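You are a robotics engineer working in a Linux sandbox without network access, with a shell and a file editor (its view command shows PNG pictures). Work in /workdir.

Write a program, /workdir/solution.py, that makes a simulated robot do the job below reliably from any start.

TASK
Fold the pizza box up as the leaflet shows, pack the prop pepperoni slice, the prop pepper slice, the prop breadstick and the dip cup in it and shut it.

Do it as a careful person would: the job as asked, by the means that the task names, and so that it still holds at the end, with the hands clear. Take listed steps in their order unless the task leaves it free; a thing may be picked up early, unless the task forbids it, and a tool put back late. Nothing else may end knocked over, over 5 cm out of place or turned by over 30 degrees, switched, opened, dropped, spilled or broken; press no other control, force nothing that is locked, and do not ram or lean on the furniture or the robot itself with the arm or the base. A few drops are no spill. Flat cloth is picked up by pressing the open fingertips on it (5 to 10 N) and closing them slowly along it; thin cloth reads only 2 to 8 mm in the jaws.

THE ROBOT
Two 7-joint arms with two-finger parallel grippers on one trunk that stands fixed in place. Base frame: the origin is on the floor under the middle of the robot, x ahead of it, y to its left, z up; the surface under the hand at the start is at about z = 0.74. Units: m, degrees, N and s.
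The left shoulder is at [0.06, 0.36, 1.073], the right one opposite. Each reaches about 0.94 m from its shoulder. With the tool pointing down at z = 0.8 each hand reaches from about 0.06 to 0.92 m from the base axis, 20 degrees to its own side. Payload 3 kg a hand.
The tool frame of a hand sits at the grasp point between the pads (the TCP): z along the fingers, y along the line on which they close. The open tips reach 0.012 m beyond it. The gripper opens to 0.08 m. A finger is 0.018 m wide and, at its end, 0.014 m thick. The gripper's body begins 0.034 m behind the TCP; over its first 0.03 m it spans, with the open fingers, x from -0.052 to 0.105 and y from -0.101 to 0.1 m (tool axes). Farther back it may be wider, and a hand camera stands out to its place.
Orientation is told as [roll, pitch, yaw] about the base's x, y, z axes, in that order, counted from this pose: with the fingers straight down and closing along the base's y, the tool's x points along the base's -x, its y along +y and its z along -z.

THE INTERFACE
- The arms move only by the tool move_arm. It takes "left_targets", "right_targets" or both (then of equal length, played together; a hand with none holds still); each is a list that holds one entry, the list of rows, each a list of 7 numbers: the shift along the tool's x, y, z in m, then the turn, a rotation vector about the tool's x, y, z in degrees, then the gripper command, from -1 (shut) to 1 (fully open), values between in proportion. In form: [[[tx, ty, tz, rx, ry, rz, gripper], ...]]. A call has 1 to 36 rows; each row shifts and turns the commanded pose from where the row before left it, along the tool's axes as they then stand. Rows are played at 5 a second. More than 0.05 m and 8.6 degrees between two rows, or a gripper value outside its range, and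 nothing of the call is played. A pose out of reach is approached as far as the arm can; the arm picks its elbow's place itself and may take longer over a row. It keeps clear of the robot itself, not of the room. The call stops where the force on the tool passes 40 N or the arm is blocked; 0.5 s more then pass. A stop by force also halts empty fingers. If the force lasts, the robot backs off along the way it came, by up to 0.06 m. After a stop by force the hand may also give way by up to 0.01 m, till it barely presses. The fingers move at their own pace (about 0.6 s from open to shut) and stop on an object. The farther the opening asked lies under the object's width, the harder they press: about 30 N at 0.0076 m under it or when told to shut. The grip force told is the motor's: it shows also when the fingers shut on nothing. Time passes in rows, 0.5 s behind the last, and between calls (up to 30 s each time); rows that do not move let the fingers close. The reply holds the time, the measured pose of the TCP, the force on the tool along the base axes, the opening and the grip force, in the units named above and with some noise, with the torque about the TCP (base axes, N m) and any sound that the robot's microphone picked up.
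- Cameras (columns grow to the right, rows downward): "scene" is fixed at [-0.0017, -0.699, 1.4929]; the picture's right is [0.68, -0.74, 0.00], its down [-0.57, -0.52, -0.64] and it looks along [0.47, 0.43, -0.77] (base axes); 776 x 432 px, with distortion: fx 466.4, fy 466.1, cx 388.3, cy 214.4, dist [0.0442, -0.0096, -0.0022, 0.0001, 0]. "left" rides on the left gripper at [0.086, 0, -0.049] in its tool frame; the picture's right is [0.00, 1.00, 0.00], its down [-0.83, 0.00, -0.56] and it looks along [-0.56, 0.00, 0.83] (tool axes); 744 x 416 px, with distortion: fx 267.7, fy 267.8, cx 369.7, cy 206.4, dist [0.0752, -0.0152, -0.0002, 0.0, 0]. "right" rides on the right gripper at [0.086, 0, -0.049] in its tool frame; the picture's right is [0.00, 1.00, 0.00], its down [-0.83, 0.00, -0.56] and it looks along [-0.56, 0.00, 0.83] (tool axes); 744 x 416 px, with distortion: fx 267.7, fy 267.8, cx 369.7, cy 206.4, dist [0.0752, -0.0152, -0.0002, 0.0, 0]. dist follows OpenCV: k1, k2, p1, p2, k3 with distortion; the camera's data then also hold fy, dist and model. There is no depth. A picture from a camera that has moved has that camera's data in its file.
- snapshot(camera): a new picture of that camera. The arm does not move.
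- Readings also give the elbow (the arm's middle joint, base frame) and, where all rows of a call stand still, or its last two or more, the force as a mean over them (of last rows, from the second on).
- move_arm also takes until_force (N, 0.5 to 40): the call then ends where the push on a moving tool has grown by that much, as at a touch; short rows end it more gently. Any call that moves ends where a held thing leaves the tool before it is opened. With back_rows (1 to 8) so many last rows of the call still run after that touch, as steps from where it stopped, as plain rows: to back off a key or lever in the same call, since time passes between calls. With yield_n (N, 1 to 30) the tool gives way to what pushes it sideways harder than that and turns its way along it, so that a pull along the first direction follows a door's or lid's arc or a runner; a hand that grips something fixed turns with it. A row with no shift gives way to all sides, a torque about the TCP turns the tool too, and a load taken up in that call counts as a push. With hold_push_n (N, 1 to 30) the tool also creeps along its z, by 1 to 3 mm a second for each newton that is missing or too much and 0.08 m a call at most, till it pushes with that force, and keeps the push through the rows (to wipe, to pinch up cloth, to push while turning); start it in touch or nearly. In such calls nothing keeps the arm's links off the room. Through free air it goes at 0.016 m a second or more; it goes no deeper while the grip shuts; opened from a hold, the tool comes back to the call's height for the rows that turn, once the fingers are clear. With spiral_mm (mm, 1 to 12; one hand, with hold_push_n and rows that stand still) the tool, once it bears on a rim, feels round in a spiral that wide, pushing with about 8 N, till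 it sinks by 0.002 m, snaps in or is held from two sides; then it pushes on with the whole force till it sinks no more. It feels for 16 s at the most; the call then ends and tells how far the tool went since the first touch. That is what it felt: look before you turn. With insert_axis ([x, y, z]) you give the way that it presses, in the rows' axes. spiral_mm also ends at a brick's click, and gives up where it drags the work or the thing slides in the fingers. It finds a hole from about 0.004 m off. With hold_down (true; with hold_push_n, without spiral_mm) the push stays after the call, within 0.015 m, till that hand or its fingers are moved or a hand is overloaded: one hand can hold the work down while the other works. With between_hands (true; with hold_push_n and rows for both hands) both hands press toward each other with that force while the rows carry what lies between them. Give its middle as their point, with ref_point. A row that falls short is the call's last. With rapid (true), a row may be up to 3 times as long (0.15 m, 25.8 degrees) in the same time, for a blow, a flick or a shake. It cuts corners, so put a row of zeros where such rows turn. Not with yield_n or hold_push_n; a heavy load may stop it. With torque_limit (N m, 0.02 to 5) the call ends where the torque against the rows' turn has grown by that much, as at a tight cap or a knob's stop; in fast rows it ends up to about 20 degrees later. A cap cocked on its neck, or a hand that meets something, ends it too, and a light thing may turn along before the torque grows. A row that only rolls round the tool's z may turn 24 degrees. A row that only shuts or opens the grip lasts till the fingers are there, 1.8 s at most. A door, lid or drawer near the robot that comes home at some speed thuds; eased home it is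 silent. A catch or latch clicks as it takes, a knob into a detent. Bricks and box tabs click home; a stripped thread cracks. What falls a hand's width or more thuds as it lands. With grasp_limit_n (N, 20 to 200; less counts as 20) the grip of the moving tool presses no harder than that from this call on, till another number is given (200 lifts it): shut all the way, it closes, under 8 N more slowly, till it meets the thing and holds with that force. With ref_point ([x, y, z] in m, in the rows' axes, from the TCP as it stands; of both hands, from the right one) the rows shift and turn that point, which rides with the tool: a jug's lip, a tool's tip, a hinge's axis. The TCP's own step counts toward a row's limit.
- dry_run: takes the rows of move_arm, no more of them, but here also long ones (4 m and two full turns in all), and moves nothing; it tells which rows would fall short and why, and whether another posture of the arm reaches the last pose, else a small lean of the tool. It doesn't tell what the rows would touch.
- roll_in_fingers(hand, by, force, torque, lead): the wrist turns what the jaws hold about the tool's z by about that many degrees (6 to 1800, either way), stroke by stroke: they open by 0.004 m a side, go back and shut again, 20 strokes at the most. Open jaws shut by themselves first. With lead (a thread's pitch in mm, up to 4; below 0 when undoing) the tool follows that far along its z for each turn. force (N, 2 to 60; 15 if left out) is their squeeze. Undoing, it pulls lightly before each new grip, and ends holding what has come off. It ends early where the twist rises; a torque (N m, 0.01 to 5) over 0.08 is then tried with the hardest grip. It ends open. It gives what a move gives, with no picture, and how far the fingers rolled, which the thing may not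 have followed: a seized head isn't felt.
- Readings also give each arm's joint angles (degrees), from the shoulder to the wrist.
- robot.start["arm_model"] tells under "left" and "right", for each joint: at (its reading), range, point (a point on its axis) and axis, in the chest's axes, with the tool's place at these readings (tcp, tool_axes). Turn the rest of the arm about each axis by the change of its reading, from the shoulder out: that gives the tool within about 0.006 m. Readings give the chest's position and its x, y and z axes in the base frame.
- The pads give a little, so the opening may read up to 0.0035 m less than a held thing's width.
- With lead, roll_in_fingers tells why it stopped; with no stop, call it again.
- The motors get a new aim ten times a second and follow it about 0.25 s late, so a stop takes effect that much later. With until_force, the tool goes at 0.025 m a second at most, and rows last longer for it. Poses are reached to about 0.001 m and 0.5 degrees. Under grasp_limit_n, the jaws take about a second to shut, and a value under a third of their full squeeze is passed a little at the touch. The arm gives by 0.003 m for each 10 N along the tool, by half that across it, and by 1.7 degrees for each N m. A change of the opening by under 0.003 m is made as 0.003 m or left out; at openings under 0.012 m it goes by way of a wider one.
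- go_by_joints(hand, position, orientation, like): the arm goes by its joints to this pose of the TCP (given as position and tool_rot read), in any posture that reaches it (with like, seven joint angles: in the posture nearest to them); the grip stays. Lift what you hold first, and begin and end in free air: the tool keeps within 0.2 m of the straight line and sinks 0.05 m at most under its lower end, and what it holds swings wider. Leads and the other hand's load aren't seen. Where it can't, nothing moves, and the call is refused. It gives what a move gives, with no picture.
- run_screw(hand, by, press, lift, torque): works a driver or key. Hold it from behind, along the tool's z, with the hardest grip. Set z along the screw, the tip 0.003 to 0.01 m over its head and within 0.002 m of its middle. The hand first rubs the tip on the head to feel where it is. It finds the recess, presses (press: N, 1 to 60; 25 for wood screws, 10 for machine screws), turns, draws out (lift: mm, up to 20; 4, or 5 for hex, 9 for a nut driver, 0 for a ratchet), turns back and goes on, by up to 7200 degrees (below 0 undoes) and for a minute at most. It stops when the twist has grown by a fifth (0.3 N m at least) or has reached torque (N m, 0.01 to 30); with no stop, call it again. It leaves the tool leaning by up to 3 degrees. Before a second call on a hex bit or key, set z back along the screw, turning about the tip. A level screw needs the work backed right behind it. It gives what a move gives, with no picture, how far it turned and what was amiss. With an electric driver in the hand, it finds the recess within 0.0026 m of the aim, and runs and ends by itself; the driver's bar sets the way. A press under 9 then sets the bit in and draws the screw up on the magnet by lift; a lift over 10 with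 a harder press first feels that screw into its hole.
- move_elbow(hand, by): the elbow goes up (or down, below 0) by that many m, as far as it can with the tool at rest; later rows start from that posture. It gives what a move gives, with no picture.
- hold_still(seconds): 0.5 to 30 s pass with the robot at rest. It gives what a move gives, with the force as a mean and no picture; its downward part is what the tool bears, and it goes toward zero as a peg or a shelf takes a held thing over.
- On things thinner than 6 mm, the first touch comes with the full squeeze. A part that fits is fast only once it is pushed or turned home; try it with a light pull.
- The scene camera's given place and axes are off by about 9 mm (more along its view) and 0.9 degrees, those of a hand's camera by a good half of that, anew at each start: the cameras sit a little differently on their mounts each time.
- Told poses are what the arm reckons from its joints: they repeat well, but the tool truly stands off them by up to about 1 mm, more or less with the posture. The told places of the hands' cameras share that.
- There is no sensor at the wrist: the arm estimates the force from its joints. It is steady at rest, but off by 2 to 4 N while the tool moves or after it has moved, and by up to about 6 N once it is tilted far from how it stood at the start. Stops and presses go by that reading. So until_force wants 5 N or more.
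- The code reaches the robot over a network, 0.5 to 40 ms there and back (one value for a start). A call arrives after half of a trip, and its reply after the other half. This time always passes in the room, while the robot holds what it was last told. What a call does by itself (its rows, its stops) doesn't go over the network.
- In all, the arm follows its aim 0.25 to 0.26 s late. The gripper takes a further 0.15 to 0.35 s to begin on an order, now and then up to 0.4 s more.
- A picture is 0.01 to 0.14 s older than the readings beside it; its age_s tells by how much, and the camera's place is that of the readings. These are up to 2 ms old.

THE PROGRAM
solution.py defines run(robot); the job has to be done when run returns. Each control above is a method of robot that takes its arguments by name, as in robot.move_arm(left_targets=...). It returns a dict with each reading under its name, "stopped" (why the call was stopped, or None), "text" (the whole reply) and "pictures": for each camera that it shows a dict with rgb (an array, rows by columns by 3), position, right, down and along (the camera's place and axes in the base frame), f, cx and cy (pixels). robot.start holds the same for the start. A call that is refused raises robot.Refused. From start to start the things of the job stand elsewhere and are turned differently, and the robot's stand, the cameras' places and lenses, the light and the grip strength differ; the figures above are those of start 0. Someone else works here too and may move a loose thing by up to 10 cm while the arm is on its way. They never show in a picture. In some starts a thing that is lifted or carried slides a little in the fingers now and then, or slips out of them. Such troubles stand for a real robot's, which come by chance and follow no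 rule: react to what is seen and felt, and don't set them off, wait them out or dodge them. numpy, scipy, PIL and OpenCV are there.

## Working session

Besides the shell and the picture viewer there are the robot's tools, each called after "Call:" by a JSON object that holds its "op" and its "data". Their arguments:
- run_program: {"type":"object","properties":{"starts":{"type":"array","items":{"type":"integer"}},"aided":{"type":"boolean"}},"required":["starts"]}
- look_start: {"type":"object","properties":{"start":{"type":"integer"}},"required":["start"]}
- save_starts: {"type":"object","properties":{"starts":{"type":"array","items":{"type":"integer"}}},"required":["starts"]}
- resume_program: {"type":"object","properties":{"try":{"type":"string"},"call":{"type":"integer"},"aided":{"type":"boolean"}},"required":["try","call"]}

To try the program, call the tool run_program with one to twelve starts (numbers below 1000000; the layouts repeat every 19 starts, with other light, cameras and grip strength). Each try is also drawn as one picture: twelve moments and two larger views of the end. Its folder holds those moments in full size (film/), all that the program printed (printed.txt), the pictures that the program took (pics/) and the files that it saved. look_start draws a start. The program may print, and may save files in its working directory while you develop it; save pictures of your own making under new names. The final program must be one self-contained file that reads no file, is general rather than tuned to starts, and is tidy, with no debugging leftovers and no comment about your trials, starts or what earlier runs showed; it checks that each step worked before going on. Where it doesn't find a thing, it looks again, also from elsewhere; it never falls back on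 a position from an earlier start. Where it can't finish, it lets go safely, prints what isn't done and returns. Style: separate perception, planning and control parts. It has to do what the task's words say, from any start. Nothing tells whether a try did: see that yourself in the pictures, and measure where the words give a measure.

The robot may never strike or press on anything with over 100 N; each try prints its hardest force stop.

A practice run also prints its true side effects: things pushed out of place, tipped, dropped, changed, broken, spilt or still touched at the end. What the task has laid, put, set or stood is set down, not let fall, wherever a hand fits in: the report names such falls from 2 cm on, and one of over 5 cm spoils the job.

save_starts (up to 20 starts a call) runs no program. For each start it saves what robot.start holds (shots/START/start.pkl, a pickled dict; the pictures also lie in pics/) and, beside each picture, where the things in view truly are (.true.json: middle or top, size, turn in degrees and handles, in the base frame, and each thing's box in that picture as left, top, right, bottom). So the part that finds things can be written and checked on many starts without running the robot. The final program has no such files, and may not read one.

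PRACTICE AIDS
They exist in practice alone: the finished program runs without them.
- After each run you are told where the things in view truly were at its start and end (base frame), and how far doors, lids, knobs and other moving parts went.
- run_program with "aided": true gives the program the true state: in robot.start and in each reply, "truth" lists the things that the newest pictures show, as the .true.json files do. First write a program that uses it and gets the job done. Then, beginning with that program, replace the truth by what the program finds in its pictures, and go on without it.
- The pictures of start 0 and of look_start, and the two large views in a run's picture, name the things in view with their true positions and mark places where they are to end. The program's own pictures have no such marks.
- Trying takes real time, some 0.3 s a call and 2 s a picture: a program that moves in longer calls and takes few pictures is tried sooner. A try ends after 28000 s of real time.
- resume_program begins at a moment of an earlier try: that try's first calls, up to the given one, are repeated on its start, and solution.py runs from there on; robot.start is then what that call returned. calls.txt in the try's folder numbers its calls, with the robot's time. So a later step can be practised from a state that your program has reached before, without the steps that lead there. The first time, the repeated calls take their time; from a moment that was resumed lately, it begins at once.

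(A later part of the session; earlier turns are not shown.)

```bash
cd /workdir && cat src/a_model.py src/c_planning.py
```

```text
"""Fold a flat pizza box as its leaflet shows, pack four props in it and shut it.

Lengths are in mm, angles in degrees and forces in N. The table frame is the robot's base
frame lifted to the table top. The box frame sits under the middle of the box's bottom:
v points from the lid to the front wall, u away from the robot once the box is at its
working place, z up.

Parts: geometry and models, perception, planning, control, the job.
"""
from collections import namedtuple

import cv2
import numpy as np
from scipy.optimize import least_squares
from scipy.spatial.transform import Rotation


class Setback(Exception):
    """A step did not go as planned; it may be tried again after a new look."""


class Unfinished(Exception):
    """The job cannot be taken any further."""


# ======================================================================================
# Geometry and models
# ======================================================================================

X, Y, Z = np.eye(3)
TABLE_ORIGIN = np.array([0.0, 0.0, 740.0])
HANDS = ('left', 'right')


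def sind(angle):
    return np.sin(np.radians(angle))


def cosd(angle):
    return np.cos(np.radians(angle))


def wrap(angle, period=360):
    return (angle + period / 2) % period - period / 2


def unit(vector):
    vector = np.asarray(vector, float)
    return vector / np.linalg.norm(vector, axis=-1, keepdims=True)


def turn(axis, angle):
    """Matrix of a turn about an axis."""
    return cv2.Rodrigues(unit(axis) * np.radians(angle))[0]


def heading(angle):
    return np.array([cosd(angle), sind(angle), 0.0])


def raised(points, z):
    """Points of the plane, put at the height z."""
    points = np.asarray(points, float)
    return np.concatenate([points, np.full(points.shape[:-1] + (1,), z)], -1)


CARD = 2.8              # thickness; the creases turn about its middle
SIDE_U = 91.5           # crease of a side wall
END_V = 96.5            # creases of the front wall and the back wall
EAR_V = 93.2            # crease of an ear
WALL = 51.2             # height of a wall
ROLL = 6.7              # strip on top of the doubled front wall
WING_U, WING = 86.9, 42.4
FLAP_V, FLAP = -331.0, 43.0

Panel = namedtuple('Panel', 'parent crease outward outline')


def make_panels():
    """The panels of the blank, parents first, with their convex outlines as they lie flat."""
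    def mirrored(half):
        return half + [(-u, v) for u, v in half[::-1]]

    panels = {}

    def add(name, parent, crease, outward, outline):
        outline = np.array(outline, float)
        if cv2.contourArea(np.float32(outline), oriented=True) < 0:
            outline = outline[::-1]
        panels[name] = Panel(parent, raised(crease, CARD / 2), outward, outline)

    add('bottom', None, (0, 0), None, mirrored([(SIDE_U, -END_V), (SIDE_U, END_V)]))
    add('front wall', 'bottom', (0, END_V), Y, mirrored([(92.5, END_V), (92.5, 147.7)]))
    add('wall top', 'front wall', (0, 147.7), Y, mirrored([(89, 147.7), (89, 154.4)]))
    add('inner wall', 'wall top', (0, 154.4), Y, mirrored([(88.7, 154.4), (86.3, 202)]))
    add('back wall', 'bottom', (0, -END_V), -Y, mirrored([(92.5, -147.5), (92.5, -END_V)]))
    add('lid', 'back wall', (0, -147.5), -Y, mirrored([(WING_U, FLAP_V), (WING_U, -147.5)]))
    add('flap', 'lid', (0, FLAP_V), -Y, mirrored([(71, FLAP_V - FLAP), (82, FLAP_V)]))
    for side, s in (('near', -1), ('far', 1)):
        edge = SIDE_U + WALL
        add(f'{side} wall', 'bottom', (s * SIDE_U, 0), s * X,
            [(s * u, v) for u, v in ((SIDE_U, -EAR_V), (edge, -EAR_V), (edge, EAR_V), (SIDE_U, EAR_V))])
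        for end, e in (('back', -1), ('front', 1)):
            add(f'{side} {end} ear', f'{side} wall', (0, e * EAR_V), e * Y,
                [(s * u, e * v) for u, v in ((95, EAR_V), (140.5, EAR_V), (140.5, 132), (130.5, 152.3), (95, 152.3))])
        add(f'{side} wing', 'lid', (s * WING_U, 0), s * X,
            [(s * u, v) for u, v in ((WING_U, -325), (WING_U + WING, -308), (WING_U + WING, -203),
                                     (122, -184.5), (112, -170.5), (100, -160), (WING_U, -154))])
    return panels


PANELS = make_panels()
CREASES = [name for name in PANELS if PANELS[name].parent]


def hangs_on(name, ancestor):
    return name is not None and (name == ancestor or hangs_on(PANELS[name].parent, ancestor))


class Box:
    """Where the box lies, and how far each crease is folded (0 is flat)."""

    def __init__(self, x, y, yaw, angles=None):
        self.pose = np.array([x, y, yaw], float)
        self.origin = np.array([x, y, 0.0])
        self.axes = turn(Z, yaw)
        self.angles = dict(angles or dict.fromkeys(CREASES, 0.0))

    def moved_to(self, pose):
        return Box(*pose, self.angles)

    def folded(self, angles):
        return Box(*self.pose, {**self.angles, **angles})

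    def to_table(self, points):
        return np.asarray(points, float) @ self.axes.T + self.origin

    def from_table(self, points):
        return (np.asarray(points, float) - self.origin) @ self.axes

    def frames(self):
        """For each panel, the turn and shift that take its flat shape to where it is now."""
        frames = {'bottom': (self.axes, self.origin)}
        for name in CREASES:
            panel = PANELS[name]
            axes, origin = frames[panel.parent]
            fold = turn(np.cross(panel.outward, Z), self.angles[name])
            frames[name] = (axes @ fold, origin + axes @ (panel.crease - fold @ panel.crease))
        return frames

    def corners(self):
        """The corners of each panel in the table frame."""
        return [raised(PANELS[name].outline, CARD / 2) @ axes.T + origin
                for name, (axes, origin) in self.frames().items()]


def rounded_slab(width, length, layers):
    """Hull points of a solid made of rounded rectangles: (height, inset, corner radius) each."""
    points = []
    for z, inset, radius in layers:
        for angle in np.arange(7.5, 360, 15):
            way = heading(angle)
            half = np.array([width / 2, length / 2, 0]) - (inset + radius) * (X + Y)
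            points.append(np.sign(way) * half + radius * way + z * Z)
    return np.array(points)


# grip: how far over the prop's underside the fingertips take it; slot: its place in the box
Kind = namedtuple('Kind', 'width length hull grip slot')
SLICE_HULL = rounded_slab(54, 73.5, [(0, 0, 6), (15, 0, 6)])
KINDS = {
    'pepperoni slice': Kind(54, 74, SLICE_HULL, 7.5, (-34, -41)),
    'pepper slice': Kind(54, 74, SLICE_HULL, 7.5, (-34, 39)),
    'breadstick': Kind(26, 90, rounded_slab(26, 90, [(2, 5, 8), (10, 0, 13), (19, 5, 8)]), 7, (40, -32)),
    'dip cup': Kind(46, 46, rounded_slab(46, 46, [(0, 5, 18), (26, 0, 23)]), 12, (40, 48)),
}

# pose: x, y and the heading of the prop's short side; misfit: how far its outline is off
Prop = namedtuple('Prop', 'kind pose misfit')


def prop_hull(prop, z=0.0):
    return KINDS[prop.kind].hull @ turn(Z, prop.pose[2]).T + [*prop.pose[:2], z]


# A hand's pose. opening None leaves the fingers as they are.
Pose = namedtuple('Pose', 'position axes opening')
DOWN = np.diag([-1.0, 1.0, -1.0])
TIP = 12.0              # the fingertips beyond the TCP
FINGER = 14.5           # thickness of a fingertip
CORNER = 4.0            # radius of its corners
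OPEN = 80.0
SHOULDERS = {'left': np.array([60, 360, 333.0]), 'right': np.array([60, -360, 333.0])}
YAW_MIDDLE, YAW_PLAY = {'left': -68, 'right': 68}, 150
HAND_BODY = np.array([(x, y, z) for z in (-34, -95) for x, y in
                      [(x, y) for x in (-32, 32) for y in (-102, -50, 50, 102)]
                      + [(x, y) for x in (-52, 105) for y in (-30, 30)]], float)


def finger_shapes(pose, margin=0.0):
    """The corners of both fingers of a hand."""
    profile = ((-margin, TIP + margin), (FINGER + margin, TIP + margin), (-margin, -34), (26 + margin, -34))
    return [np.array([(x, side * (pose.opening / 2 + y), z) for x in (-9 - margin, 9 + margin) for y, z in profile])
            @ pose.axes.T + pose.position for side in (-1, 1)]


def hand_axes(yaw, lean=0.0, toward=Y):
    """Axes of a hand that points down with this yaw, its wrist leaning toward a level direction."""
    return turn(np.cross(Z, toward), lean) @ turn(Z, yaw) @ DOWN


def hand_yaw(hand, axes):
    """The yaw of a hand, counted within the range of its wrist."""
    m = axes @ DOWN
    yaw = np.degrees(np.arctan2(m[1, 0] - m[0, 1], m[0, 0] + m[1, 1]))
    return YAW_MIDDLE[hand] + wrap(yaw - YAW_MIDDLE[hand])


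# ======================================================================================
# Planning
# ======================================================================================

HOVER = 130.0           # fingertips at this height pass over the box and the props
OUTWARD = {'left': 1, 'right': -1}      # the way along v in which each hand leaves the other alone


def on_box(box, point, axes, opening=None, spot=(0, 0, TIP)):
    """The pose that brings a spot of the hand to a point of the box frame."""
    axes = box.axes @ axes
    return Pose(box.to_table(point) - axes @ spot, axes, opening)


def low_corner(lean, y=0.0):
    """The middle of the fingertip's rounded corner that is lowest when the hand leans toward its camera."""
    return (5 * np.sign(lean), y, TIP - CORNER)


def shifted(pose, by):
    return pose._replace(position=pose.position + by)


def hovering(pose, height=HOVER):
    return shifted(pose, Z * max(0.0, height - (pose.position + TIP * pose.axes[:, 2])[2]))


def upright(hand, pose):
    return pose._replace(axes=hand_axes(hand_yaw(hand, pose.axes)))


def from_shoulder(hand, pose):
    """Where the wrist is, counted from the shoulder."""
    return pose.position - 210 * pose.axes[:, 2] - SHOULDERS[hand]


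def plain_posture(hand, pose):
    """Joint angles near those with which the arm takes an upright pose with its elbow on top."""
    wrist, mirror = from_shoulder(hand, pose), -OUTWARD[hand]
    bearing = np.degrees(np.arctan2(wrist[1], wrist[0]))
    return [mirror * bearing, 0, 0, 140, 0, 45, mirror * (bearing - hand_yaw(hand, pose.axes))]


def at_ease(hand, pose):
    """The pose moved away from the robot until the arm is not folded up tight."""
    while np.linalg.norm(from_shoulder(hand, pose)[:2]) < 320:
        pose = shifted(pose, 5 * X)
    return pose


def can_take(hand, pose, table):
    """Is the pose within the arm's reach, with the hand clear of the leaflet?"""
    wrist = from_shoulder(hand, pose)
    return (280 < np.linalg.norm(wrist[:2]) < 82 + np.sqrt(719 ** 2 - wrist[2] ** 2)
            and abs(hand_yaw(hand, pose.axes) - YAW_MIDDLE[hand]) < YAW_PLAY
            and table.fixed_room(np.vstack([HAND_BODY @ pose.axes.T + pose.position, *finger_shapes(pose)])).min() > 7)


def standoff(pose, table):
    """The pose drawn toward the robot until the hand can turn freely."""
    while table.fixed_room(pose.position * [1, 1, 0]) < 130 and pose.position[0] > 450:
        pose = shifted(pose, -10 * X)
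    return pose


# --- Places to look from and to work at -------------------------------------------------

def survey_poses(wide):
    """Pairs of poses whose pictures cover the table."""
    spread = 130 * wide
    return [{hand: Pose(np.array([x, y + OUTWARD[hand] * spread, 330]), hand_axes(-OUTWARD[hand] * yaw), OPEN)
             for hand, y in (('left', left), ('right', right))}
            for x, left, right, yaw in ((380, 200, -330, 0), (540, 260, -400, 80), (520, 200, -330, 165))]


def viewing_poses(box):
    """Poses from which the two cameras show the whole box."""
    lid_is_up = box.angles['back wall'] > 15
    return {'left': on_box(box, (-80, 140, 228), hand_axes(0), OPEN),
            'right': on_box(box, (-80, -380, 280) if lid_is_up else (-80, -260, 228), hand_axes(0), OPEN)}


def calibration_poses(box):
    """Close views of the blank from several sides, which tell a camera's error from the box's place."""
    return [{'left': on_box(box, (u, 70, z), hand_axes(-yaw), OPEN),
             'right': on_box(box, (u, -230, z), hand_axes(yaw), OPEN)}
            for u, z, yaw in ((-50, 130, 0), (0, 170, 90), (40, 140, 170))]


# The box's poses for folding the tray, for the flap and the near wing, and for all that follows.
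Places = namedtuple('Places', 'tray rim lid')


def working_places(table):
    """Poses at which both arms reach the work, on the table and short of the leaflet."""
    strip = table.grid.points[np.abs(table.grid.points[:, 0, 1] + 120) < 230].reshape(-1, 2)
    near = np.median([row[table.edge_room(row) > 0, 0].min(initial=900)
                      for row in strip.reshape(-1, table.grid.shape[1], 2)])
    far = strip[table.grid.look_up(table.fixed, strip) > 0, 0].min(initial=2000)
    tray, rim = min(max(500, near + 165), far - 280), max(495, near + 155)
    y = 95 + 1.2 * (rim - 495)
    return Places(np.array([tray, -110 + 1.2 * max(0, 500 - tray), 0]),
                  np.array([rim, y, 0]), np.array([min(rim, far - 255), y, 0]))


def working_room(box, ahead, grid):
    """Mask of the part of the table that the box and the hands will sweep at the places still ahead."""
    def area(pose, u, back, front):
        return Box(*pose).to_table([(-u, back, 0), (u, back, 0), (u, front, 0), (-u, front, 0)])

    shapes = [area(pose, *extent) for pose in ahead[-2:] for extent in ((120, -420, 130), (190, -420, -150))]
    if len(ahead) == len(Places._fields):
        shapes += [area(ahead[0], 165, -420, 175), area(ahead[0], 105, 0, 240)]
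    shapes += [np.vstack(box.moved_to(box.pose + share * (ahead[0] - box.pose)).corners())
               for share in np.linspace(0, 1, 6)]
    return grid.paint(shapes)


# --- Pushing the flat blank by its edges ------------------------------------------------

BLANK_MIDDLE = np.array([0.0, -88.0, 0.0])
BLANK_GYRATION = 165.0
PUSH_SPOTS = (
    [(np.array([s * u, v, 0.0]), -s * X) for s in (-1, 1)
     for u, v in [(SIDE_U + WALL, v) for v in (-72, -35, 15, 70)] + [(WING_U + WING, v) for v in (-225, -285)]]
    + [(np.array([u, FLAP_V - FLAP, 0.0]), Y) for u in (-45, 0, 45)] + [(np.array([0.0, 202.0, 0.0]), -Y)])


def pushed(box, spot, length):
    """The box after a push square to its edge that takes its middle so far."""
    point, inward = spot
    angle = np.degrees(length * np.cross(point - BLANK_MIDDLE, inward)[2] / BLANK_GYRATION ** 2)
    middle = box.to_table(BLANK_MIDDLE + length * np.sinc(angle / 360) * turn(Z, angle / 2) @ inward)
    yaw = box.pose[2] + angle
    return box.moved_to([*(middle - turn(Z, yaw) @ BLANK_MIDDLE)[:2], yaw])


def push_path(box, spot, length, yaw, lean):
    """Poses of closed fingers whose narrow side skims the table behind the edge. The first is short of it."""
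    point, inward = spot
    axes = hand_axes(yaw, lean, inward)
    corner = low_corner(axes[:, 0] @ inward)
    return [on_box(pushed(box, spot, done), point - gap * inward + CORNER * Z, axes, 0, corner)
            for done, gap in [(0, 16)] + [(done, 3.6) for done in np.linspace(0, length, 2 + int(length / 25))]]


def plan_push(box, goal, table, props):
    """The one push that takes the blank nearest to the goal: the hand, its path and the box after it."""
    def distance(b):
        gap = b.to_table(BLANK_MIDDLE) - Box(*goal).to_table(BLANK_MIDDLE)
        return np.hypot(np.linalg.norm(gap), 1.3 * BLANK_GYRATION * np.radians(wrap(b.pose[2] - goal[2])))

    def room(points):
        gaps = [np.linalg.norm(points[:, None, :2] - prop_hull(p)[::3, :2], axis=2).min() for p in props]
        return min([table.fixed_room(points).min()] + gaps)

    rim = EDGES.points[::4]
    needed = min(15, room(box.to_table(rim)) - 4)
    options = [(distance(pushed(box, spot, length)), spot, length)
               for spot in PUSH_SPOTS for length in range(8, 200, 8)]
    for left_over, spot, length in sorted(options, key=lambda option: option[0]):
        if left_over > distance(box) - 3:
            break
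        stages = [pushed(box, spot, done) for done in np.linspace(0, length, 6)[1:]]
        if any(room(b.to_table(rim)) < needed or table.edge_room(b.to_table(BLANK_MIDDLE)) < 90 for b in stages):
            continue
        square = np.degrees(np.arctan2(spot[1][1], spot[1][0]))
        hands = HANDS if box.to_table(spot[0])[1] > 0 else HANDS[::-1]
        for lean, hand in [(lean, hand) for lean in (0, 12, 24) for hand in hands]:
            for yaw in sorted((square, square + 180), key=lambda a: abs(wrap(a + box.pose[2] + 20 * OUTWARD[hand]))):
                path = push_path(box, spot, length, yaw, lean)
                if (all(can_take(hand, pose, table) for pose in path + [hovering(path[0])])
                        and room(np.vstack(finger_shapes(path[0]))) > 10 and table.edge_room(path[0].position) > 15):
                    return hand, path, stages[-1]
    return None


# --- Taking and setting down the props --------------------------------------------------

Grasp = namedtuple('Grasp', 'hand pose width upright')


def is_clear(pose, box, props):
    """Can the open hand come straight down to this pose without meeting the box or these props?"""
    grid = Grid(pose.position, 130, 2.0)
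    corners = box.corners()
    fingers = grid.paint([f[f[:, 2] < 35] for f in finger_shapes(pose, 2) if f[:, 2].min() < 35])
    if (fingers & grid.paint([prop_hull(p) for p in props])).any():
        return False
    if (grid.paint(finger_shapes(pose)) & grid.paint([c for c in corners if c[:, 2].max() > 8])).any():
        return False
    body = (HAND_BODY @ pose.axes.T + pose.position)[np.abs(HAND_BODY[:, 0]) < 60]
    return not (grid.paint([body]) & grid.paint([c for c in corners if c[:, 2].max() > body[:, 2].min() - 2])).any()


def plan_grasp(prop, box, others, table, z=0.0):
    """The plainest grasp of a prop: upright and across its short side where reach and room allow."""
    kind = KINDS[prop.kind]
    sides = [(yaw, kind.width, 0) for yaw in range(90, 450, 30 if prop.kind == 'dip cup' else 180)]
    if 'slice' in prop.kind:
        sides += [(yaw, kind.length, 30) for yaw in (0, 180)]
    tilts = (0, -10, 10) if prop.kind == 'breadstick' else (0,)
    options = [(penalty + abs(lean) + 2 * abs(tilt) + (24 - gap) / 4 + lift + 60 * (hand == 'right')
                + abs(wrap(prop.pose[2] + yaw - 0.7 * YAW_MIDDLE[hand])) / 60,
                hand, prop.pose[2] + yaw, width, lean, tilt, gap, lift)
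               for hand in HANDS for yaw, width, penalty in sides for lean in (0, -10, 10, -20, 20, -28, 28)
               for tilt in tilts for gap in (24, 10) for lift in (0, 3)]
    for _, hand, yaw, width, lean, tilt, gap, lift in sorted(options):
        axes = hand_axes(yaw) @ turn(Y, lean) @ turn(X, tilt)
        opening = min(OPEN, width + gap)
        tips = raised(prop.pose[:2], z + kind.grip + lift + (opening / 2 + FINGER) * abs(sind(tilt)) / 2)
        pose = Pose(tips - TIP * axes[:, 2], axes, opening)
        if can_take(hand, pose, table) and can_take(hand, hovering(pose), table) and is_clear(pose, box, others):
            return Grasp(hand, pose, width, hand == 'left' and lean == tilt == 0 and width == kind.width)
    return None


def carried_to(grasp, prop, pose, rise=0.0):
    """The hand's pose that puts the grasped prop at a new pose, so much higher than it stood."""
    spin = turn(Z, pose[2] - prop.pose[2])
    offset = grasp.pose.position - raised(prop.pose[:2], 0)
    return Pose(raised(pose[:2], rise) + spin @ offset, spin @ grasp.pose.axes, None)


def plan_parking(grasp, prop, others, room, table):
    """A pose for a prop outside the working room, where the left hand can take it upright."""
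    grid = table.grid
    reach = np.linalg.norm(grid.points - SHOULDERS['left'][:2], axis=2)
    own_reach = np.linalg.norm(grid.points - SHOULDERS[grasp.hand][:2], axis=2)
    radius = KINDS[prop.kind].length / 2 + 8
    slack = np.min([grid.distance(room) - radius, table.from_edge - radius, table.from_fixed - 115,
                    770 - reach, 790 - own_reach, reach - 270]
                   + [np.linalg.norm(grid.points - p.pose[:2], axis=2) - radius - KINDS[p.kind].length / 2 - 20
                      for p in others], 0)
    merit = np.minimum(slack, 15) - 0.02 * np.linalg.norm(grid.points - prop.pose[:2], axis=2)
    best = np.unravel_index(merit.argmax(), merit.shape)
    if slack[best] < -12:
        return None
    for spin in sorted(range(-180, 180, 15), key=lambda a: abs(wrap(prop.pose[2] + a, 180)) + abs(a) / 4):
        pose = np.array([*grid.points[best], prop.pose[2] + spin])
        if can_take(grasp.hand, carried_to(grasp, prop, pose)._replace(opening=OPEN), table):
            return pose
    return None


def slot_pose(grasp, prop, box):
    """The prop's pose in its slot, turned so that the hand closes along u with its camera at the front wall."""
    spin = box.pose[2] - 90 - hand_yaw('left', grasp.pose.axes)
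    return np.array([*box.to_table(raised(KINDS[prop.kind].slot, 0))[:2], prop.pose[2] + spin])


# --- Folding ----------------------------------------------------------------------------

# One hand pins the card down at a point while the other works; it may lean toward its camera.
Pin = namedtuple('Pin', 'hand point yaw lean opening')
# A panel that is lifted off the table by its edge: where along the crease, and how far it is
# bent, since a crease keeps only about 0.6 of that. bite is the fingers' preload on the edge.
# The hand leans back from the panel, and aside to keep its wrist off the other arm.
Fold = namedtuple('Fold', 'hand place yaw height peak bite lean aside pin')
FOLDS = {
    'near wall': Fold('right', -25, 90, WALL, 151, 6.0, 8, 0, Pin('left', (54, 20), -180, 24, 70)),
    'far wall': Fold('left', 22, -90, WALL, 151, 7.0, 8, 10, Pin('right', (-56, -18), 0, 0, OPEN)),
    'flap': Fold('right', 0, 0, FLAP, 135, 5.5, 8, 0, Pin('left', (0, -170), -90, 0, 70)),
    'near wing': Fold('right', -280, 90, WING, 166, 6.0, 6, 0, Pin('left', (54, -235), -180, 23, 70)),
    'far wing': Fold('left', -218, -90, WING, 166, 7.0, 4, 10, Pin('right', (-54, -262), 0, 0, OPEN)),
}
EAR_HANDS = {'front': ('left', Pin('right', (0, -152), 0, 0, 70)), 'back': ('right', Pin('left', (0, 152), 0, 0, 70))}
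EAR_PEAK = 150
SKIM_LEAN = 2.3         # just enough to keep the inner finger off the card


def pin_pose(box, pin):
    """The pose in which the pinning fingers just touch the card."""
    axes = hand_axes(pin.yaw) @ turn(Y, -pin.lean)
    return on_box(box, (*pin.point, CARD + CORNER), axes, pin.opening, low_corner(pin.lean))


class Crease:
    """Finger poses in the plane across a flat panel's crease: s runs from the crease toward the edge."""

    def __init__(self, box, name):
        self.box, self.fold, self.outward = box, FOLDS[name], PANELS[name].outward
        self.origin = PANELS[name].crease * [1, 1, 0] + self.fold.place * (X + Y - np.abs(self.outward))

    def finger(self, s, z, lean, opening, y):
        axes = hand_axes(self.fold.yaw, lean, self.outward) @ turn(Y, -self.fold.aside)
        corner = low_corner(self.fold.aside, y * np.sign(axes[:, 1] @ self.outward))
        return on_box(self.box, self.origin + s * self.outward + (z + CORNER) * Z, axes, opening, corner)

    def pad(self, s, z):
        """The outer finger of the open hand, by the lower edge of its pad."""
        return self.finger(s, z, SKIM_LEAN, OPEN, OPEN / 2)

    def back(self, s, z, lean=SKIM_LEAN):
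        """The closed hand, by the lower edge of the inner finger's back."""
        return self.finger(s, z, lean, 0, -FINGER)

    def pad_offset(self, measured, s, z):
        """How far a measured pose is from pad(s, z), outward and upward."""
        gap = (measured.position - self.pad(s, z).position) @ self.box.axes
        return gap @ self.outward, gap[2]

    def move_by(self, s, z):
        self.origin = self.origin + s * self.outward + z * Z

    def prying(self, bite, top=32):
        """The pad bears on the edge and takes it up along its arc by friction, then lets go of it."""
        edge = self.fold.height
        path = [self.pad(edge - x, -0.2) for x in np.linspace(3, bite, 5)[1:]]
        path += [self.pad((edge - bite) * cosd(a), max(0.6, (edge - bite) * sind(a)))
                 for a in (2, 5, *np.linspace(10, top, 4))]
        z = (edge + 4) * sind(top)
        return path, [self.pad((edge + 4) * cosd(top), z), self.pad(edge + 8, z)]

    def bending(self, start, bite, peak):
        """The back of the closed fingers takes the panel on from the start to the peak, then comes back."""
        def on_edge(angle, bite):
            lap, lean = np.interp(angle, [10, 45, 76], [6, 7, 11]), np.interp(angle, [10, 45], [SKIM_LEAN, fold.lean])
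            s, z = face(angle, edge - bite)
            return self.back(s - lap * sind(lean), max(1.8, z - lap), lean)

        def face(angle, radius):
            return (radius * cosd(angle) + CARD / 2 * sind(angle),
                    radius * sind(angle) + CARD / 2 * (1 - cosd(angle)))

        fold, edge, radius = self.fold, self.fold.height, self.fold.height - 13
        path = [self.back(edge + 12, z) for z in (30, 30, 30, 30, 12)]
        path += [on_edge(start, x) for x in (-8, -4, -2, *np.linspace(-1, bite, 7))]
        path += [on_edge(a, np.interp(a, [35, 60], [bite, 0])) for a in np.linspace(start, 76, 14)[1:]]
        angles = np.linspace(90, peak, 6)
        path += [self.back(*face(a, radius), lean) for a, lean in zip(angles, np.linspace(fold.lean, 15, 6))]
        return path, path[-2:-7:-2] + [self.back(s * edge, radius, fold.lean) for s in (0.4, 0.6)]


def ear_pose(box, name, angle, gap=0.0, rise=0.0):
    """Closed fingers against the outside of an ear that is folded by the angle."""
    side, end = PANELS[PANELS[name].parent].outward, PANELS[name].outward
    along, normal = end * cosd(angle) - side * sind(angle), side * cosd(angle) + end * sind(angle)
    corner = 9 * np.clip(4 * cosd(angle), -1, 1) * side + FINGER * min(1, 4 * sind(angle)) * end
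    point = (SIDE_U + 1.5) * side + EAR_V * end + 46 * along + (CARD / 2 + gap) * normal + corner + (11 + rise) * Z
    return on_box(box, point, hand_axes(0, np.interp(angle, [0, 60, 90, 120], [6, 14, 14, 6]), normal), 0)


def wall_grip(box, name):
    """The pose in which a hand holds a standing wall by its faces."""
    if name == 'near wall':
        return on_box(box, (-SIDE_U, -58, 22), hand_axes(90))
    return on_box(box, (0, 93, 25), hand_axes(0))


def pitched(box, pose, v, angle):
    """A pose that rides with the box as this is tipped about the line across it at v."""
    spin, pivot = turn(box.axes[:, 0], angle), box.to_table((0, v, 0))
    return Pose(pivot + spin @ (pose.position - pivot), spin @ pose.axes, None)


def front_back(box, v, z, lean, opening=0.0):
    """The left hand, closing along v, by the back of the finger that faces the tray."""
    return on_box(box, (0, v, z), hand_axes(0, lean), opening, (0, -opening / 2 - FINGER, TIP))


def front_pad(box, v, z, lean, opening):
    """The left hand, closing along v, by the pad of the finger that stays outside the front wall."""
    return on_box(box, (0, v, z), hand_axes(0, lean), opening, (0, opening / 2, TIP))


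def inner_wall_point(angle, curl, reach):
    """(v, z) on the outside of the inner wall, with the front wall at the angle and its top curled."""
    way = [heading(a)[:2] for a in (angle, angle + curl / 2, angle + curl, angle + curl - 90)]
    return (END_V, CARD / 2) + WALL * way[0] + ROLL * way[1] + reach * way[2] + CARD / 2 * way[3]


def front_raising(box):
    """The fingers, under the end of the inner wall, stand the front wall up and open behind it."""
    path = [front_back(box, *(inner_wall_point(a, 16, 47) - 15 * heading(65)[:2]), 25) for a in (20, 30, 40, 50)]
    path += [front_back(box, *inner_wall_point(a, 12, 32), lean) for a, lean in ((60, 28), (70, 33), (80, 39), (87, 45))]
    return path, [front_back(box, *inner_wall_point(87, 12, 32), 45, w) for w in (15, 30, 45, 45, 45)]


def front_rolling(box):
    """One finger backs the front wall while the other takes the inner wall over and down; then they pinch."""
    over = [(120, 46, 45, 45), (110, 45, 45, 45), (99.5, 45, 45, 45), (99, 44, 30, 42), (99, 42, 15, 38),
            (99, 40, 0, 35), (99, 30, 0, 30)]
    pinch = [(99, 22, 0, 30), (99, 14, 0, 27), (99, 13, 0, 23), (99, 15, 0, 23), (98.5, 15, 0, 19), (98.5, 15, 0, 15)]
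    return [front_pad(box, *p) for p in over], [front_pad(box, *p) for p in pinch]


def lid_point(total, reach):
    """(v, z) on the outside of the lid when the back wall and the lid are folded by the total together."""
    back = min(90, 0.72 * total)
    way = [heading(180 - a)[:2] for a in (back, total, total - 90)]
    return (-END_V, CARD / 2) + WALL * way[0] + reach * way[1] + CARD / 2 * way[2]


def behind_lid(box, v, z, lean, depth=9):
    """The right hand, by the narrow side of its fingers, behind the lid."""
    return on_box(box, (0, v, z), hand_axes(90, lean, -Y), 60, (-depth, 0, TIP - 1.5))


def lid_pose(box, total, reach, lean, depth=9):
    return behind_lid(box, *lid_point(total, reach), lean, depth)


def before_front(box, v, z):
    """The left hand, by the narrow side of its fingers, in front of the box."""
    return on_box(box, (0, v, z), hand_axes(-90, 45), 60, (-8, 0, TIP - 1.5))
```

```bash
cd /workdir && cat src/d_control.py
```

```text
# ======================================================================================
# Control
# ======================================================================================

class Arms:
    """Moves the hands along paths of poses, and keeps their readings."""

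    def __init__(self, robot):
        self.robot, self.reading = robot, robot.start
        self.command = {hand: self.measured(hand) for hand in HANDS}
        self.mounts = np.zeros((len(HANDS), 6))
        self.clicks = 0

    def measured(self, hand):
        axes = Rotation.from_euler('xyz', self.reading[f'{hand}_tool_rot'], degrees=True).as_matrix() @ DOWN
        return Pose(np.array(self.reading[f'{hand}_position']) * 1000 - TABLE_ORIGIN, axes,
                    self.reading[f'{hand}_gripper_width'] * 1000)

    def support(self, hand):
        """The upward force on a hand."""
        return self.reading[f'{hand}_force'][2]

    def sync(self, hand):
        """Count the next moves from where the hand is measured to be. For free air only."""
        self.command[hand] = self.measured(hand)._replace(opening=self.command[hand].opening)

    def view(self, hand):
        picture = self.robot.snapshot(camera=hand)['pictures'][hand]
        return View(hand, picture, self.mounts[HANDS.index(hand)], finger_shapes(self.measured(hand), 6))

    def rows(self, hand, path, step, swing):
        """The rows that take a hand along a path, and the pose in which they leave it."""
        at, rows, path = self.command[hand], [], list(path)
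        while path:
            goal = path.pop(0)
            if goal.opening is None:
                goal = goal._replace(opening=at.opening)
            yaws = hand_yaw(hand, at.axes), hand_yaw(hand, goal.axes)
            if abs(yaws[0] - yaws[1]) > 120:
                path.insert(0, goal)
                goal = Pose((at.position + goal.position) / 2, hand_axes(np.mean(yaws)), goal.opening)
            shift = goal.position - at.position
            spin = Rotation.from_matrix(at.axes.T @ goal.axes).as_rotvec(degrees=True)
            count = max(1, int(np.ceil(max(np.linalg.norm(shift) / step, np.linalg.norm(spin) / swing) - 1e-6)))
            for done in range(count):
                axes = at.axes @ Rotation.from_rotvec(spin * done / count, degrees=True).as_matrix()
                rows.append([*(shift @ axes / count / 1000), *(spin / count), np.clip(goal.opening / 40 - 1, -1, 1)])
            at = goal
        return rows, at

    def move_both(self, paths, step=45.0, swing=8.0, **options):
        """Play a path for each hand named; raises Setback where a hand is stopped or falls short."""
        plans = {hand: self.rows(hand, path, step, swing) for hand, path in paths.items()}
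        length = max(len(rows) for rows, _ in plans.values())
        for rows, _ in plans.values():
            rows += [[0.0] * 6 + rows[-1][6:]] * (length - len(rows))
        for first in range(0, length, 36):
            targets = {f'{hand}_targets': [np.array(rows[first:first + 36]).tolist()]
                       for hand, (rows, _) in plans.items()}
            try:
                self.take(self.robot.move_arm(**targets, **options))
            except self.robot.Refused as refusal:
                self.halt({})
                raise Setback(f'a move was refused: {refusal}') from refusal
            if self.reading['stopped'] or 'out of reach' in self.reading['text']:
                self.halt({hand: (rows[first][6] + 1) * 40 for hand, (rows, _) in plans.items()})
                raise Setback(self.reading['stopped'] or 'a pose was out of reach')
        self.command.update({hand: end for hand, (_, end) in plans.items()})

    def halt(self, openings):
        for hand in HANDS:
            self.command[hand] = self.measured(hand)._replace(opening=openings.get(hand, self.command[hand].opening))

    def take(self, reading):
        self.reading = reading
        self.clicks += sum(line.count('click') for line in reading['text'].splitlines() if 'heard' in line)

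    def move(self, hand, path, step=45.0, swing=8.0, **options):
        self.move_both({hand: path}, step, swing, **options)

    def touch(self, hand, path, step, force=6):
        """Follow a path until the hand meets something."""
        try:
            self.move(hand, path, step, until_force=force)
        except Setback:
            if not self.reading['stopped']:
                raise

    def untwist(self, hand):
        """Bring the arm back to a plain posture, from which its joints drift as it works. For free air only."""
        joints, pose = self.reading[f'{hand}_joint angles'], self.command[hand]
        if max(abs(joints[2]), abs(joints[4])) > 12:
            try:
                self.take(self.robot.go_by_joints(
                    hand=hand, position=((pose.position + TABLE_ORIGIN) / 1000).tolist(),
                    orientation=Rotation.from_matrix(pose.axes @ DOWN).as_euler('xyz', degrees=True).tolist(),
                    like=plain_posture(hand, pose)))
            except self.robot.Refused:
                return
            self.sync(hand)

    def grip(self, hand, opening, rows=4, **options):
        """Set the fingers with the hand at rest; returns the opening they reach."""
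        self.move(hand, [self.command[hand]._replace(opening=opening)] * rows, **options)
        return self.measured(hand).opening

    def wait(self, seconds):
        self.take(self.robot.hold_still(seconds=seconds))

    def lift(self, hand, height=HOVER):
        """Take the load off a hand and raise it straight up."""
        self.move(hand, [shifted(self.measured(hand), 4 * Z)._replace(opening=None),
                         hovering(self.command[hand], height)])


CREASE_SET = 10         # seconds for which a fold is held, so that the crease takes it
FIRM, GENTLE = 200, 20  # limits of the grip


class Hands:
    """The things the hands can do. Each starts and ends with the hands above the work."""

    def __init__(self, arms):
        self.arms = arms
        self.pressing = {}      # by hand: the shift that takes it off the panel it bends
        self.holding = {}       # by hand: the opening that lets go of the wall it grips
        self.laden = {}         # by hand: the pose at which it can set down the prop it carries

    # --- Getting about

    def go(self, poses, box):
        """Bring both hands to poses of their own: first up, then apart, then over."""
        arms, apart = self.arms, {}
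        poses = {hand: at_ease(hand, pose) for hand, pose in poses.items()}
        for hand, goal in poses.items():
            at, out = hovering(arms.command[hand]), OUTWARD[hand] * box.axes[:, 1]
            further = max(0, (goal.position - at.position) @ out)
            apart[hand] = [at] + [at_ease(hand, upright(hand, shifted(at, by * out)))
                                  for by in (min(further, 100), further)]
        arms.move_both({hand: path[:1] for hand, path in apart.items()})
        arms.move_both({hand: path[1:] for hand, path in apart.items()})
        arms.move_both({hand: [goal, goal] for hand, goal in poses.items()})
        for hand in poses:
            arms.untwist(hand)

    def line_up(self, box, poses):
        """Turn each hand to the yaw of its pose well out on its own side of it, at hovering height."""
        beside = {}
        for hand, pose in poses.items():
            v = OUTWARD[hand] * box.from_table(pose.position)[1]
            out = max(120, (140 if hand == 'left' else 260) - v) * OUTWARD[hand] * box.axes[:, 1]
            beside[hand] = [at_ease(hand, upright(hand, shifted(hovering(pose, 150), out)))]
        self.arms.move_both(beside)

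    def make_way(self, hand, path):
        """Take the other hand out to its own side if this one's path comes near it."""
        other = HANDS[1 - HANDS.index(hand)]
        y = self.arms.command[other].position[1]
        if min(OUTWARD[other] * (y - pose.position[1]) for pose in path) < 350:
            self.arms.move(other, [Pose(np.array([400, OUTWARD[other] * 540, 300]), hand_axes(0), None)])

    def hover(self, hand, pose, box):
        """Go above a pose, leaning only at the last, and make sure that the box has not moved meanwhile."""
        above = hovering(pose)
        way = self.arms.command[hand].position - above.position
        near = shifted(above, way * 100 / max(100, np.linalg.norm(way)))
        self.arms.move(hand, [upright(hand, near), above, above])
        seen, share = fit_box([self.arms.view(hand)], box, reaches=(6, 4, 2))
        if share < 0.35 or np.linalg.norm((seen.pose - box.pose) * [1, 1, 3]) > 6:
            raise Setback('the box is not where it was seen')

    def back_off(self):
        """After a setback: set down or let go what is held, and draw the hands out."""
        for action in (self.ease_off, self.put_back, self.let_go, self.draw_out):
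            for hand in HANDS:
                try:
                    action(hand)
                except Setback:
                    self.arms.wait(1)

    def ease_off(self, hand):
        if hand in self.pressing:
            self.arms.move(hand, [shifted(self.arms.command[hand], self.pressing.pop(hand))], 8)

    def put_back(self, hand):
        if hand in self.laden:
            pose, opening = self.laden.pop(hand)
            self.arms.move(hand, [hovering(self.arms.command[hand], 75), hovering(pose, 75)], 25)
            self.set_down(hand, pose, opening)

    def let_go(self, hand):
        if hand in self.holding:
            self.arms.grip(hand, self.holding.pop(hand), grasp_limit_n=FIRM)

    def draw_out(self, hand):
        at = self.arms.measured(hand)._replace(opening=None)
        out = shifted(at, -50 * at.axes[:, 2])
        self.arms.move(hand, [shifted(at, 3 * Z), out, hovering(out)], 20)

    # --- Moving the box

    def push(self, hand, path, table, box):
        """Push the flat blank along, with the fingertips just clear of the table."""
        arms, start = self.arms, path[0]
        self.make_way(hand, path)
        arms.move(hand, [standoff(hovering(start), table)])
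        self.hover(hand, start, box)
        arms.move(hand, [shifted(start, 20 * Z), shifted(start, 8 * Z)])
        arms.sync(hand)
        arms.touch(hand, [shifted(start, 3 * Z), shifted(start, -2.5 * Z)], 1)
        level = arms.measured(hand).position[2] - start.position[2]
        if level > 2.3:
            raise Setback('the fingers came down on something')
        arms.move(hand, [shifted(start, (level + 2) * Z)])
        arms.sync(hand)
        arms.move(hand, [shifted(pose, (level + 0.6) * Z) for pose in path], 8, 3)
        back = shifted(path[-1], 5 * unit(path[-2].position - path[-1].position) + 3 * Z)
        arms.move(hand, [back, hovering(back), standoff(hovering(back), table)])

    def take_wall(self, box, name):
        """Grip a standing wall; returns the hand and its pose."""
        hand, pose = 'right' if name == 'near wall' else 'left', wall_grip(box, name)
        over = shifted(pose, -4.5 * box.axes[:, 0] * (name == 'near wall'))._replace(opening=32)
        self.hover(hand, over, box)
        self.holding[hand] = 32
        self.arms.move(hand, [over] + [pose._replace(opening=0)] * 5, grasp_limit_n=FIRM)
        return hand, pose

    def drag(self, box, name, goal):
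        """Slide the box to a new pose by one of its walls."""
        hand, _ = self.take_wall(box, name)
        poses = [wall_grip(box.moved_to(box.pose + share * (goal - box.pose)), name) for share in (0.5, 1)]
        self.arms.move(hand, poses, 20, 3)
        self.let_go(hand)
        self.arms.lift(hand)

    # --- Folding

    def pin(self, box, pin, against=np.zeros(3), force=27.0):
        """Press the card on the table, braced against a push that will come along against."""
        arms, hand, pose = self.arms, pin.hand, pin_pose(box, pin)
        self.hover(hand, pose, box)
        arms.move(hand, [shifted(pose, 10 * Z)])
        arms.sync(hand)
        down = 0.3 * unit((SHOULDERS[hand] - pose.position) * [1, 1, 0]) - Z
        arms.move(hand, [shifted(pose, 3 * Z), pose] + [shifted(pose, 10 * down)] * 2, 4)
        pressed = shifted(pose, (10 + np.clip((force - arms.support(hand)) / 2, -3, 7)) * down)
        arms.move(hand, [pressed, shifted(pressed, -2.5 * box.axes @ against)], 1.3)
        if arms.support(hand) < force / 2:
            raise Setback('the card is not pinned')

    def pry(self, hand, crease, bite):
        """Feel for the table and the panel's edge, and lift the edge so that it stays off the table."""
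        arms, edge = self.arms, crease.fold.height
        arms.move(hand, [crease.pad(edge + 8, 8)])
        arms.sync(hand)
        arms.move(hand, [crease.pad(edge + 6, z) for z in (3, 1, -1.2)])
        level = crease.pad_offset(arms.measured(hand), edge, 0)[1]
        if level > 2.3:
            raise Setback('the finger came down on the card')
        crease.move_by(0, level)
        arms.move(hand, [crease.pad(edge + s, -0.2) for s in (6, 4, 2, 1, 0, -1, -2, -3)])
        crease.move_by(crease.pad_offset(arms.measured(hand), edge, 0)[0] + 0.2, 0)
        up, away = crease.prying(bite)
        arms.move(hand, up)
        arms.wait(3)
        arms.move(hand, away)

    def fold(self, box, name, more_bite, more_bend):
        """Lift a panel off the table if it lies flat, and bend it far enough to stay up.

        The right wrist works under the left forearm, so it goes down first and comes up last.
        """
        arms, fold, crease = self.arms, FOLDS[name], Crease(box, name)
        hand, bite, angle = fold.hand, fold.bite + more_bite, box.angles[name]
        ready = crease.pad(fold.height + 8, 20) if angle < 12 else crease.back(fold.height + 12, 30)
        self.line_up(box, {hand: ready, fold.pin.hand: pin_pose(box, fold.pin)})
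        if hand == 'right':
            self.hover(hand, ready, box)
            arms.move(hand, [ready])
        self.pin(box, fold.pin, -crease.outward)
        if hand == 'left':
            arms.move(hand, [hovering(ready), ready])
        self.pressing[hand] = 25 * box.axes @ crease.outward
        if angle < 12:
            self.pry(hand, crease, bite)
        over, away = crease.bending(np.clip(angle - 4, 8, 60), bite - 1.5, fold.peak + more_bend)
        arms.move(hand, over)
        arms.wait(CREASE_SET)
        arms.move(hand, away)
        del self.pressing[hand]
        for hand in HANDS:
            arms.lift(hand)

    def fold_ears(self, box, end, names, more_bend):
        """Sweep the ears of one end in, far enough to stay across the tray."""
        arms, (hand, pin), peak = self.arms, EAR_HANDS[end], EAR_PEAK + more_bend
        self.line_up(box, {hand: ear_pose(box, names[0], 0, 18), pin.hand: pin_pose(box, pin)})
        self.pin(box, pin, force=25)
        for name in names:
            arms.move(hand, [ear_pose(box, name, 0, 18, rise) for rise in (HOVER - 15, 15, 0)])
            arms.sync(hand)
            for angles in np.split(np.linspace(0, peak, 21), 3):
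                arms.move(hand, [ear_pose(box, name, angle) for angle in angles])
            arms.wait(CREASE_SET)
            arms.move(hand, [ear_pose(box, name, angle) for angle in np.linspace(peak, 80, 8)[1:]]
                      + [ear_pose(box, name, 80, 6, rise) for rise in (0, 0, HOVER - 15)])
        arms.lift(pin.hand)

    def roll_front(self, box):
        """Stand the front wall up, roll the inner wall over the ears and push its tabs home."""
        arms = self.arms
        self.line_up(box, {'left': front_back(box, 115, HOVER, 0), 'right': wall_grip(box, 'near wall')})
        _, grip = self.take_wall(box, 'near wall')
        arms.move('right', [pitched(box, grip, -END_V, angle) for angle in (3, 6, 9, 11, 13)])
        arms.move('left', [front_back(box, v, z, 25) for v, z in ((235, 110), (222, 34), (187, 34))])
        arms.move('right', [pitched(box, grip, -END_V, angle) for angle in (11, 9, 7, 5, 3, 1.5, 0)])
        up, opening = front_raising(box)
        arms.move('left', up, 10)
        arms.move('left', opening)
        over, pinch = front_rolling(box)
        for pose in over:
            arms.move('left', [pose], 6, 5)
        self.holding['left'] = 32
        for pose in pinch:
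            arms.move('left', [pose] * 3, 6, 5)
        arms.move('left', [on_box(box, (0, 92, 15), hand_axes(0), 0)] * 4)
        arms.wait(2)
        arms.move('left', [on_box(box, (0, 93, 18), hand_axes(0))] * 4)
        self.let_go('left')
        arms.lift('left', 60)
        self.click_front(box)
        self.let_go('right')
        arms.lift('right')

    def click_front(self, box):
        """Pinch the doubled wall lightly and slide down it, which draws the tabs into their slots."""
        def pinch(z, opening=None):
            return on_box(box, (0, 93.2, z), hand_axes(0), opening)

        arms = self.arms
        arms.move('left', [pinch(60, 28), pinch(20)])
        arms.sync('left')
        self.holding['left'] = 28
        arms.move('left', [pinch(19, 0)] * 7, grasp_limit_n=GENTLE)
        for z in (16, 13, 10, 7):
            arms.move('left', [pinch(z)] * 2, 1)
        arms.move('left', [pinch(16)])
        self.let_go('left')
        arms.move('left', [pinch(80)] + [on_box(box, (0, 90, z), hand_axes(0), 0) for z in (80, 80, 80, 60)])
        arms.sync('left')
        arms.move('left', [on_box(box, (0, 90, 46), hand_axes(0))] * 2, 1.5)
        arms.lift('left')

    def raise_lid(self, box):
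        """Tip the box forward to get a hand under the lid, stand the lid up and ease it back."""
        arms = self.arms
        arms.move('right', [behind_lid(box, -400, 150, 55)])
        _, grip = self.take_wall(box, 'front wall')
        arms.move('left', [pitched(box, grip, 98, -angle) for angle in (3, 6, 9, 12, 15, 17)])
        arms.move('right', [behind_lid(box, v, z, 55) for v, z in ((-380, 130), (-350, 62), (-300, 62))])
        arms.move('left', [pitched(box, grip, 98, -angle) for angle in (12, 9, 6, 3, 1, 0)])
        arms.move('right', [lid_pose(box, *p) for p in (
            (25, 160, 55), (35, 160, 55), (45, 160, 50), (55, 160, 42), (65, 160, 35), (75, 155, 28),
            (90, 155, 20), (100, 150, 15), (110, 150, 10), (118, 150, 5))], 15)
        arms.wait(CREASE_SET)
        arms.move('right', [lid_pose(box, total, 150, lean) for total, lean in (
            (100, 15), (90, 20), (70, 30), (50, 45), (40, 50))], 20)
        arms.move('right', [behind_lid(box, -340, 150, 50), behind_lid(box, -380, 230, 20)])
        self.let_go('left')
        arms.lift('left')

    def shut_lid(self, box):
        """One hand brings the lid over; the other blocks the box, then steers the flap in."""
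        def pusher(total, reach=45):
            return lid_pose(box, total, reach, np.clip(175 - total, 5, 50), 7)

        arms = self.arms
        self.hover('left', before_front(box, 120, 90), box)
        arms.move('left', [before_front(box, v, z) for v, z in ((120, 90), (108, 48), (99.5, 46))])
        arms.move('right', [behind_lid(box, -380, 230, 20), behind_lid(box, -340, 150, 50), pusher(40, 150)])
        arms.move('right', [pusher(*p) for p in ((50, 150), (70, 140), (90, 120), (100, 100), (110, 80),
                                                 (120, 60), (130, 45))], 15)
        arms.move('right', [pusher(total) for total in (140, 146, 152, 158, 161)], 3)
        arms.move('left', [before_front(box, v, z) for v, z in ((112, 52), (112, 90), (78, 90))], 8)
        for total, v, z in ((164, 79, 80), (167, 80, 71), (170, 82, 69), (173, 85, 69)):
            arms.move_both({'right': [pusher(total)], 'left': [before_front(box, v, z)]}, 5)
        arms.move('left', [before_front(box, 115, 75), before_front(box, 170, 75)])
        for total in (178, 184, 188):
            arms.move('right', [pusher(total)], 2)
        arms.wait(CREASE_SET)
        arms.move('right', [pusher(178), pusher(170), behind_lid(box, -100, 200, 0)], 15)

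    # --- Moving the props

    def pick_up(self, grasp, height):
        """Take a prop from right above it and lift it so far."""
        arms, hand, pose = self.arms, grasp.hand, grasp.pose
        arms.move(hand, [hovering(pose), shifted(pose, 30 * Z)])
        arms.sync(hand)
        arms.move(hand, [pose], 6, until_force=9)
        self.holding[hand] = pose.opening
        if abs(arms.grip(hand, 0, 8, grasp_limit_n=GENTLE) - grasp.width + 2) > 6:
            raise Setback('the fingers did not close on the prop')
        del self.holding[hand]
        self.laden[hand] = (pose._replace(opening=None), pose.opening)
        self.carry(grasp, [shifted(pose, height * Z)._replace(opening=None)])

    def carry(self, grasp, path):
        try:
            self.arms.move(grasp.hand, path, 20, 6)
        finally:
            lost = self.arms.measured(grasp.hand).opening < grasp.width - 10
            if lost:
                del self.laden[grasp.hand]
        if lost:
            raise Setback('the prop slipped out')

    def set_down(self, hand, pose, opening):
        """Lower the held prop until it stands, and let go."""
        arms = self.arms
        arms.sync(hand)
        arms.touch(hand, [shifted(pose, 6 * Z), shifted(pose, -0.7 * Z)], 5, 7)
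        if arms.measured(hand).position[2] > pose.position[2] + 10:
            raise Setback('the prop met something on its way down')
        self.laden.pop(hand, None)
        arms.grip(hand, opening, 5)
        arms.move(hand, [hovering(arms.command[hand], 70), hovering(arms.command[hand])], 25)
```

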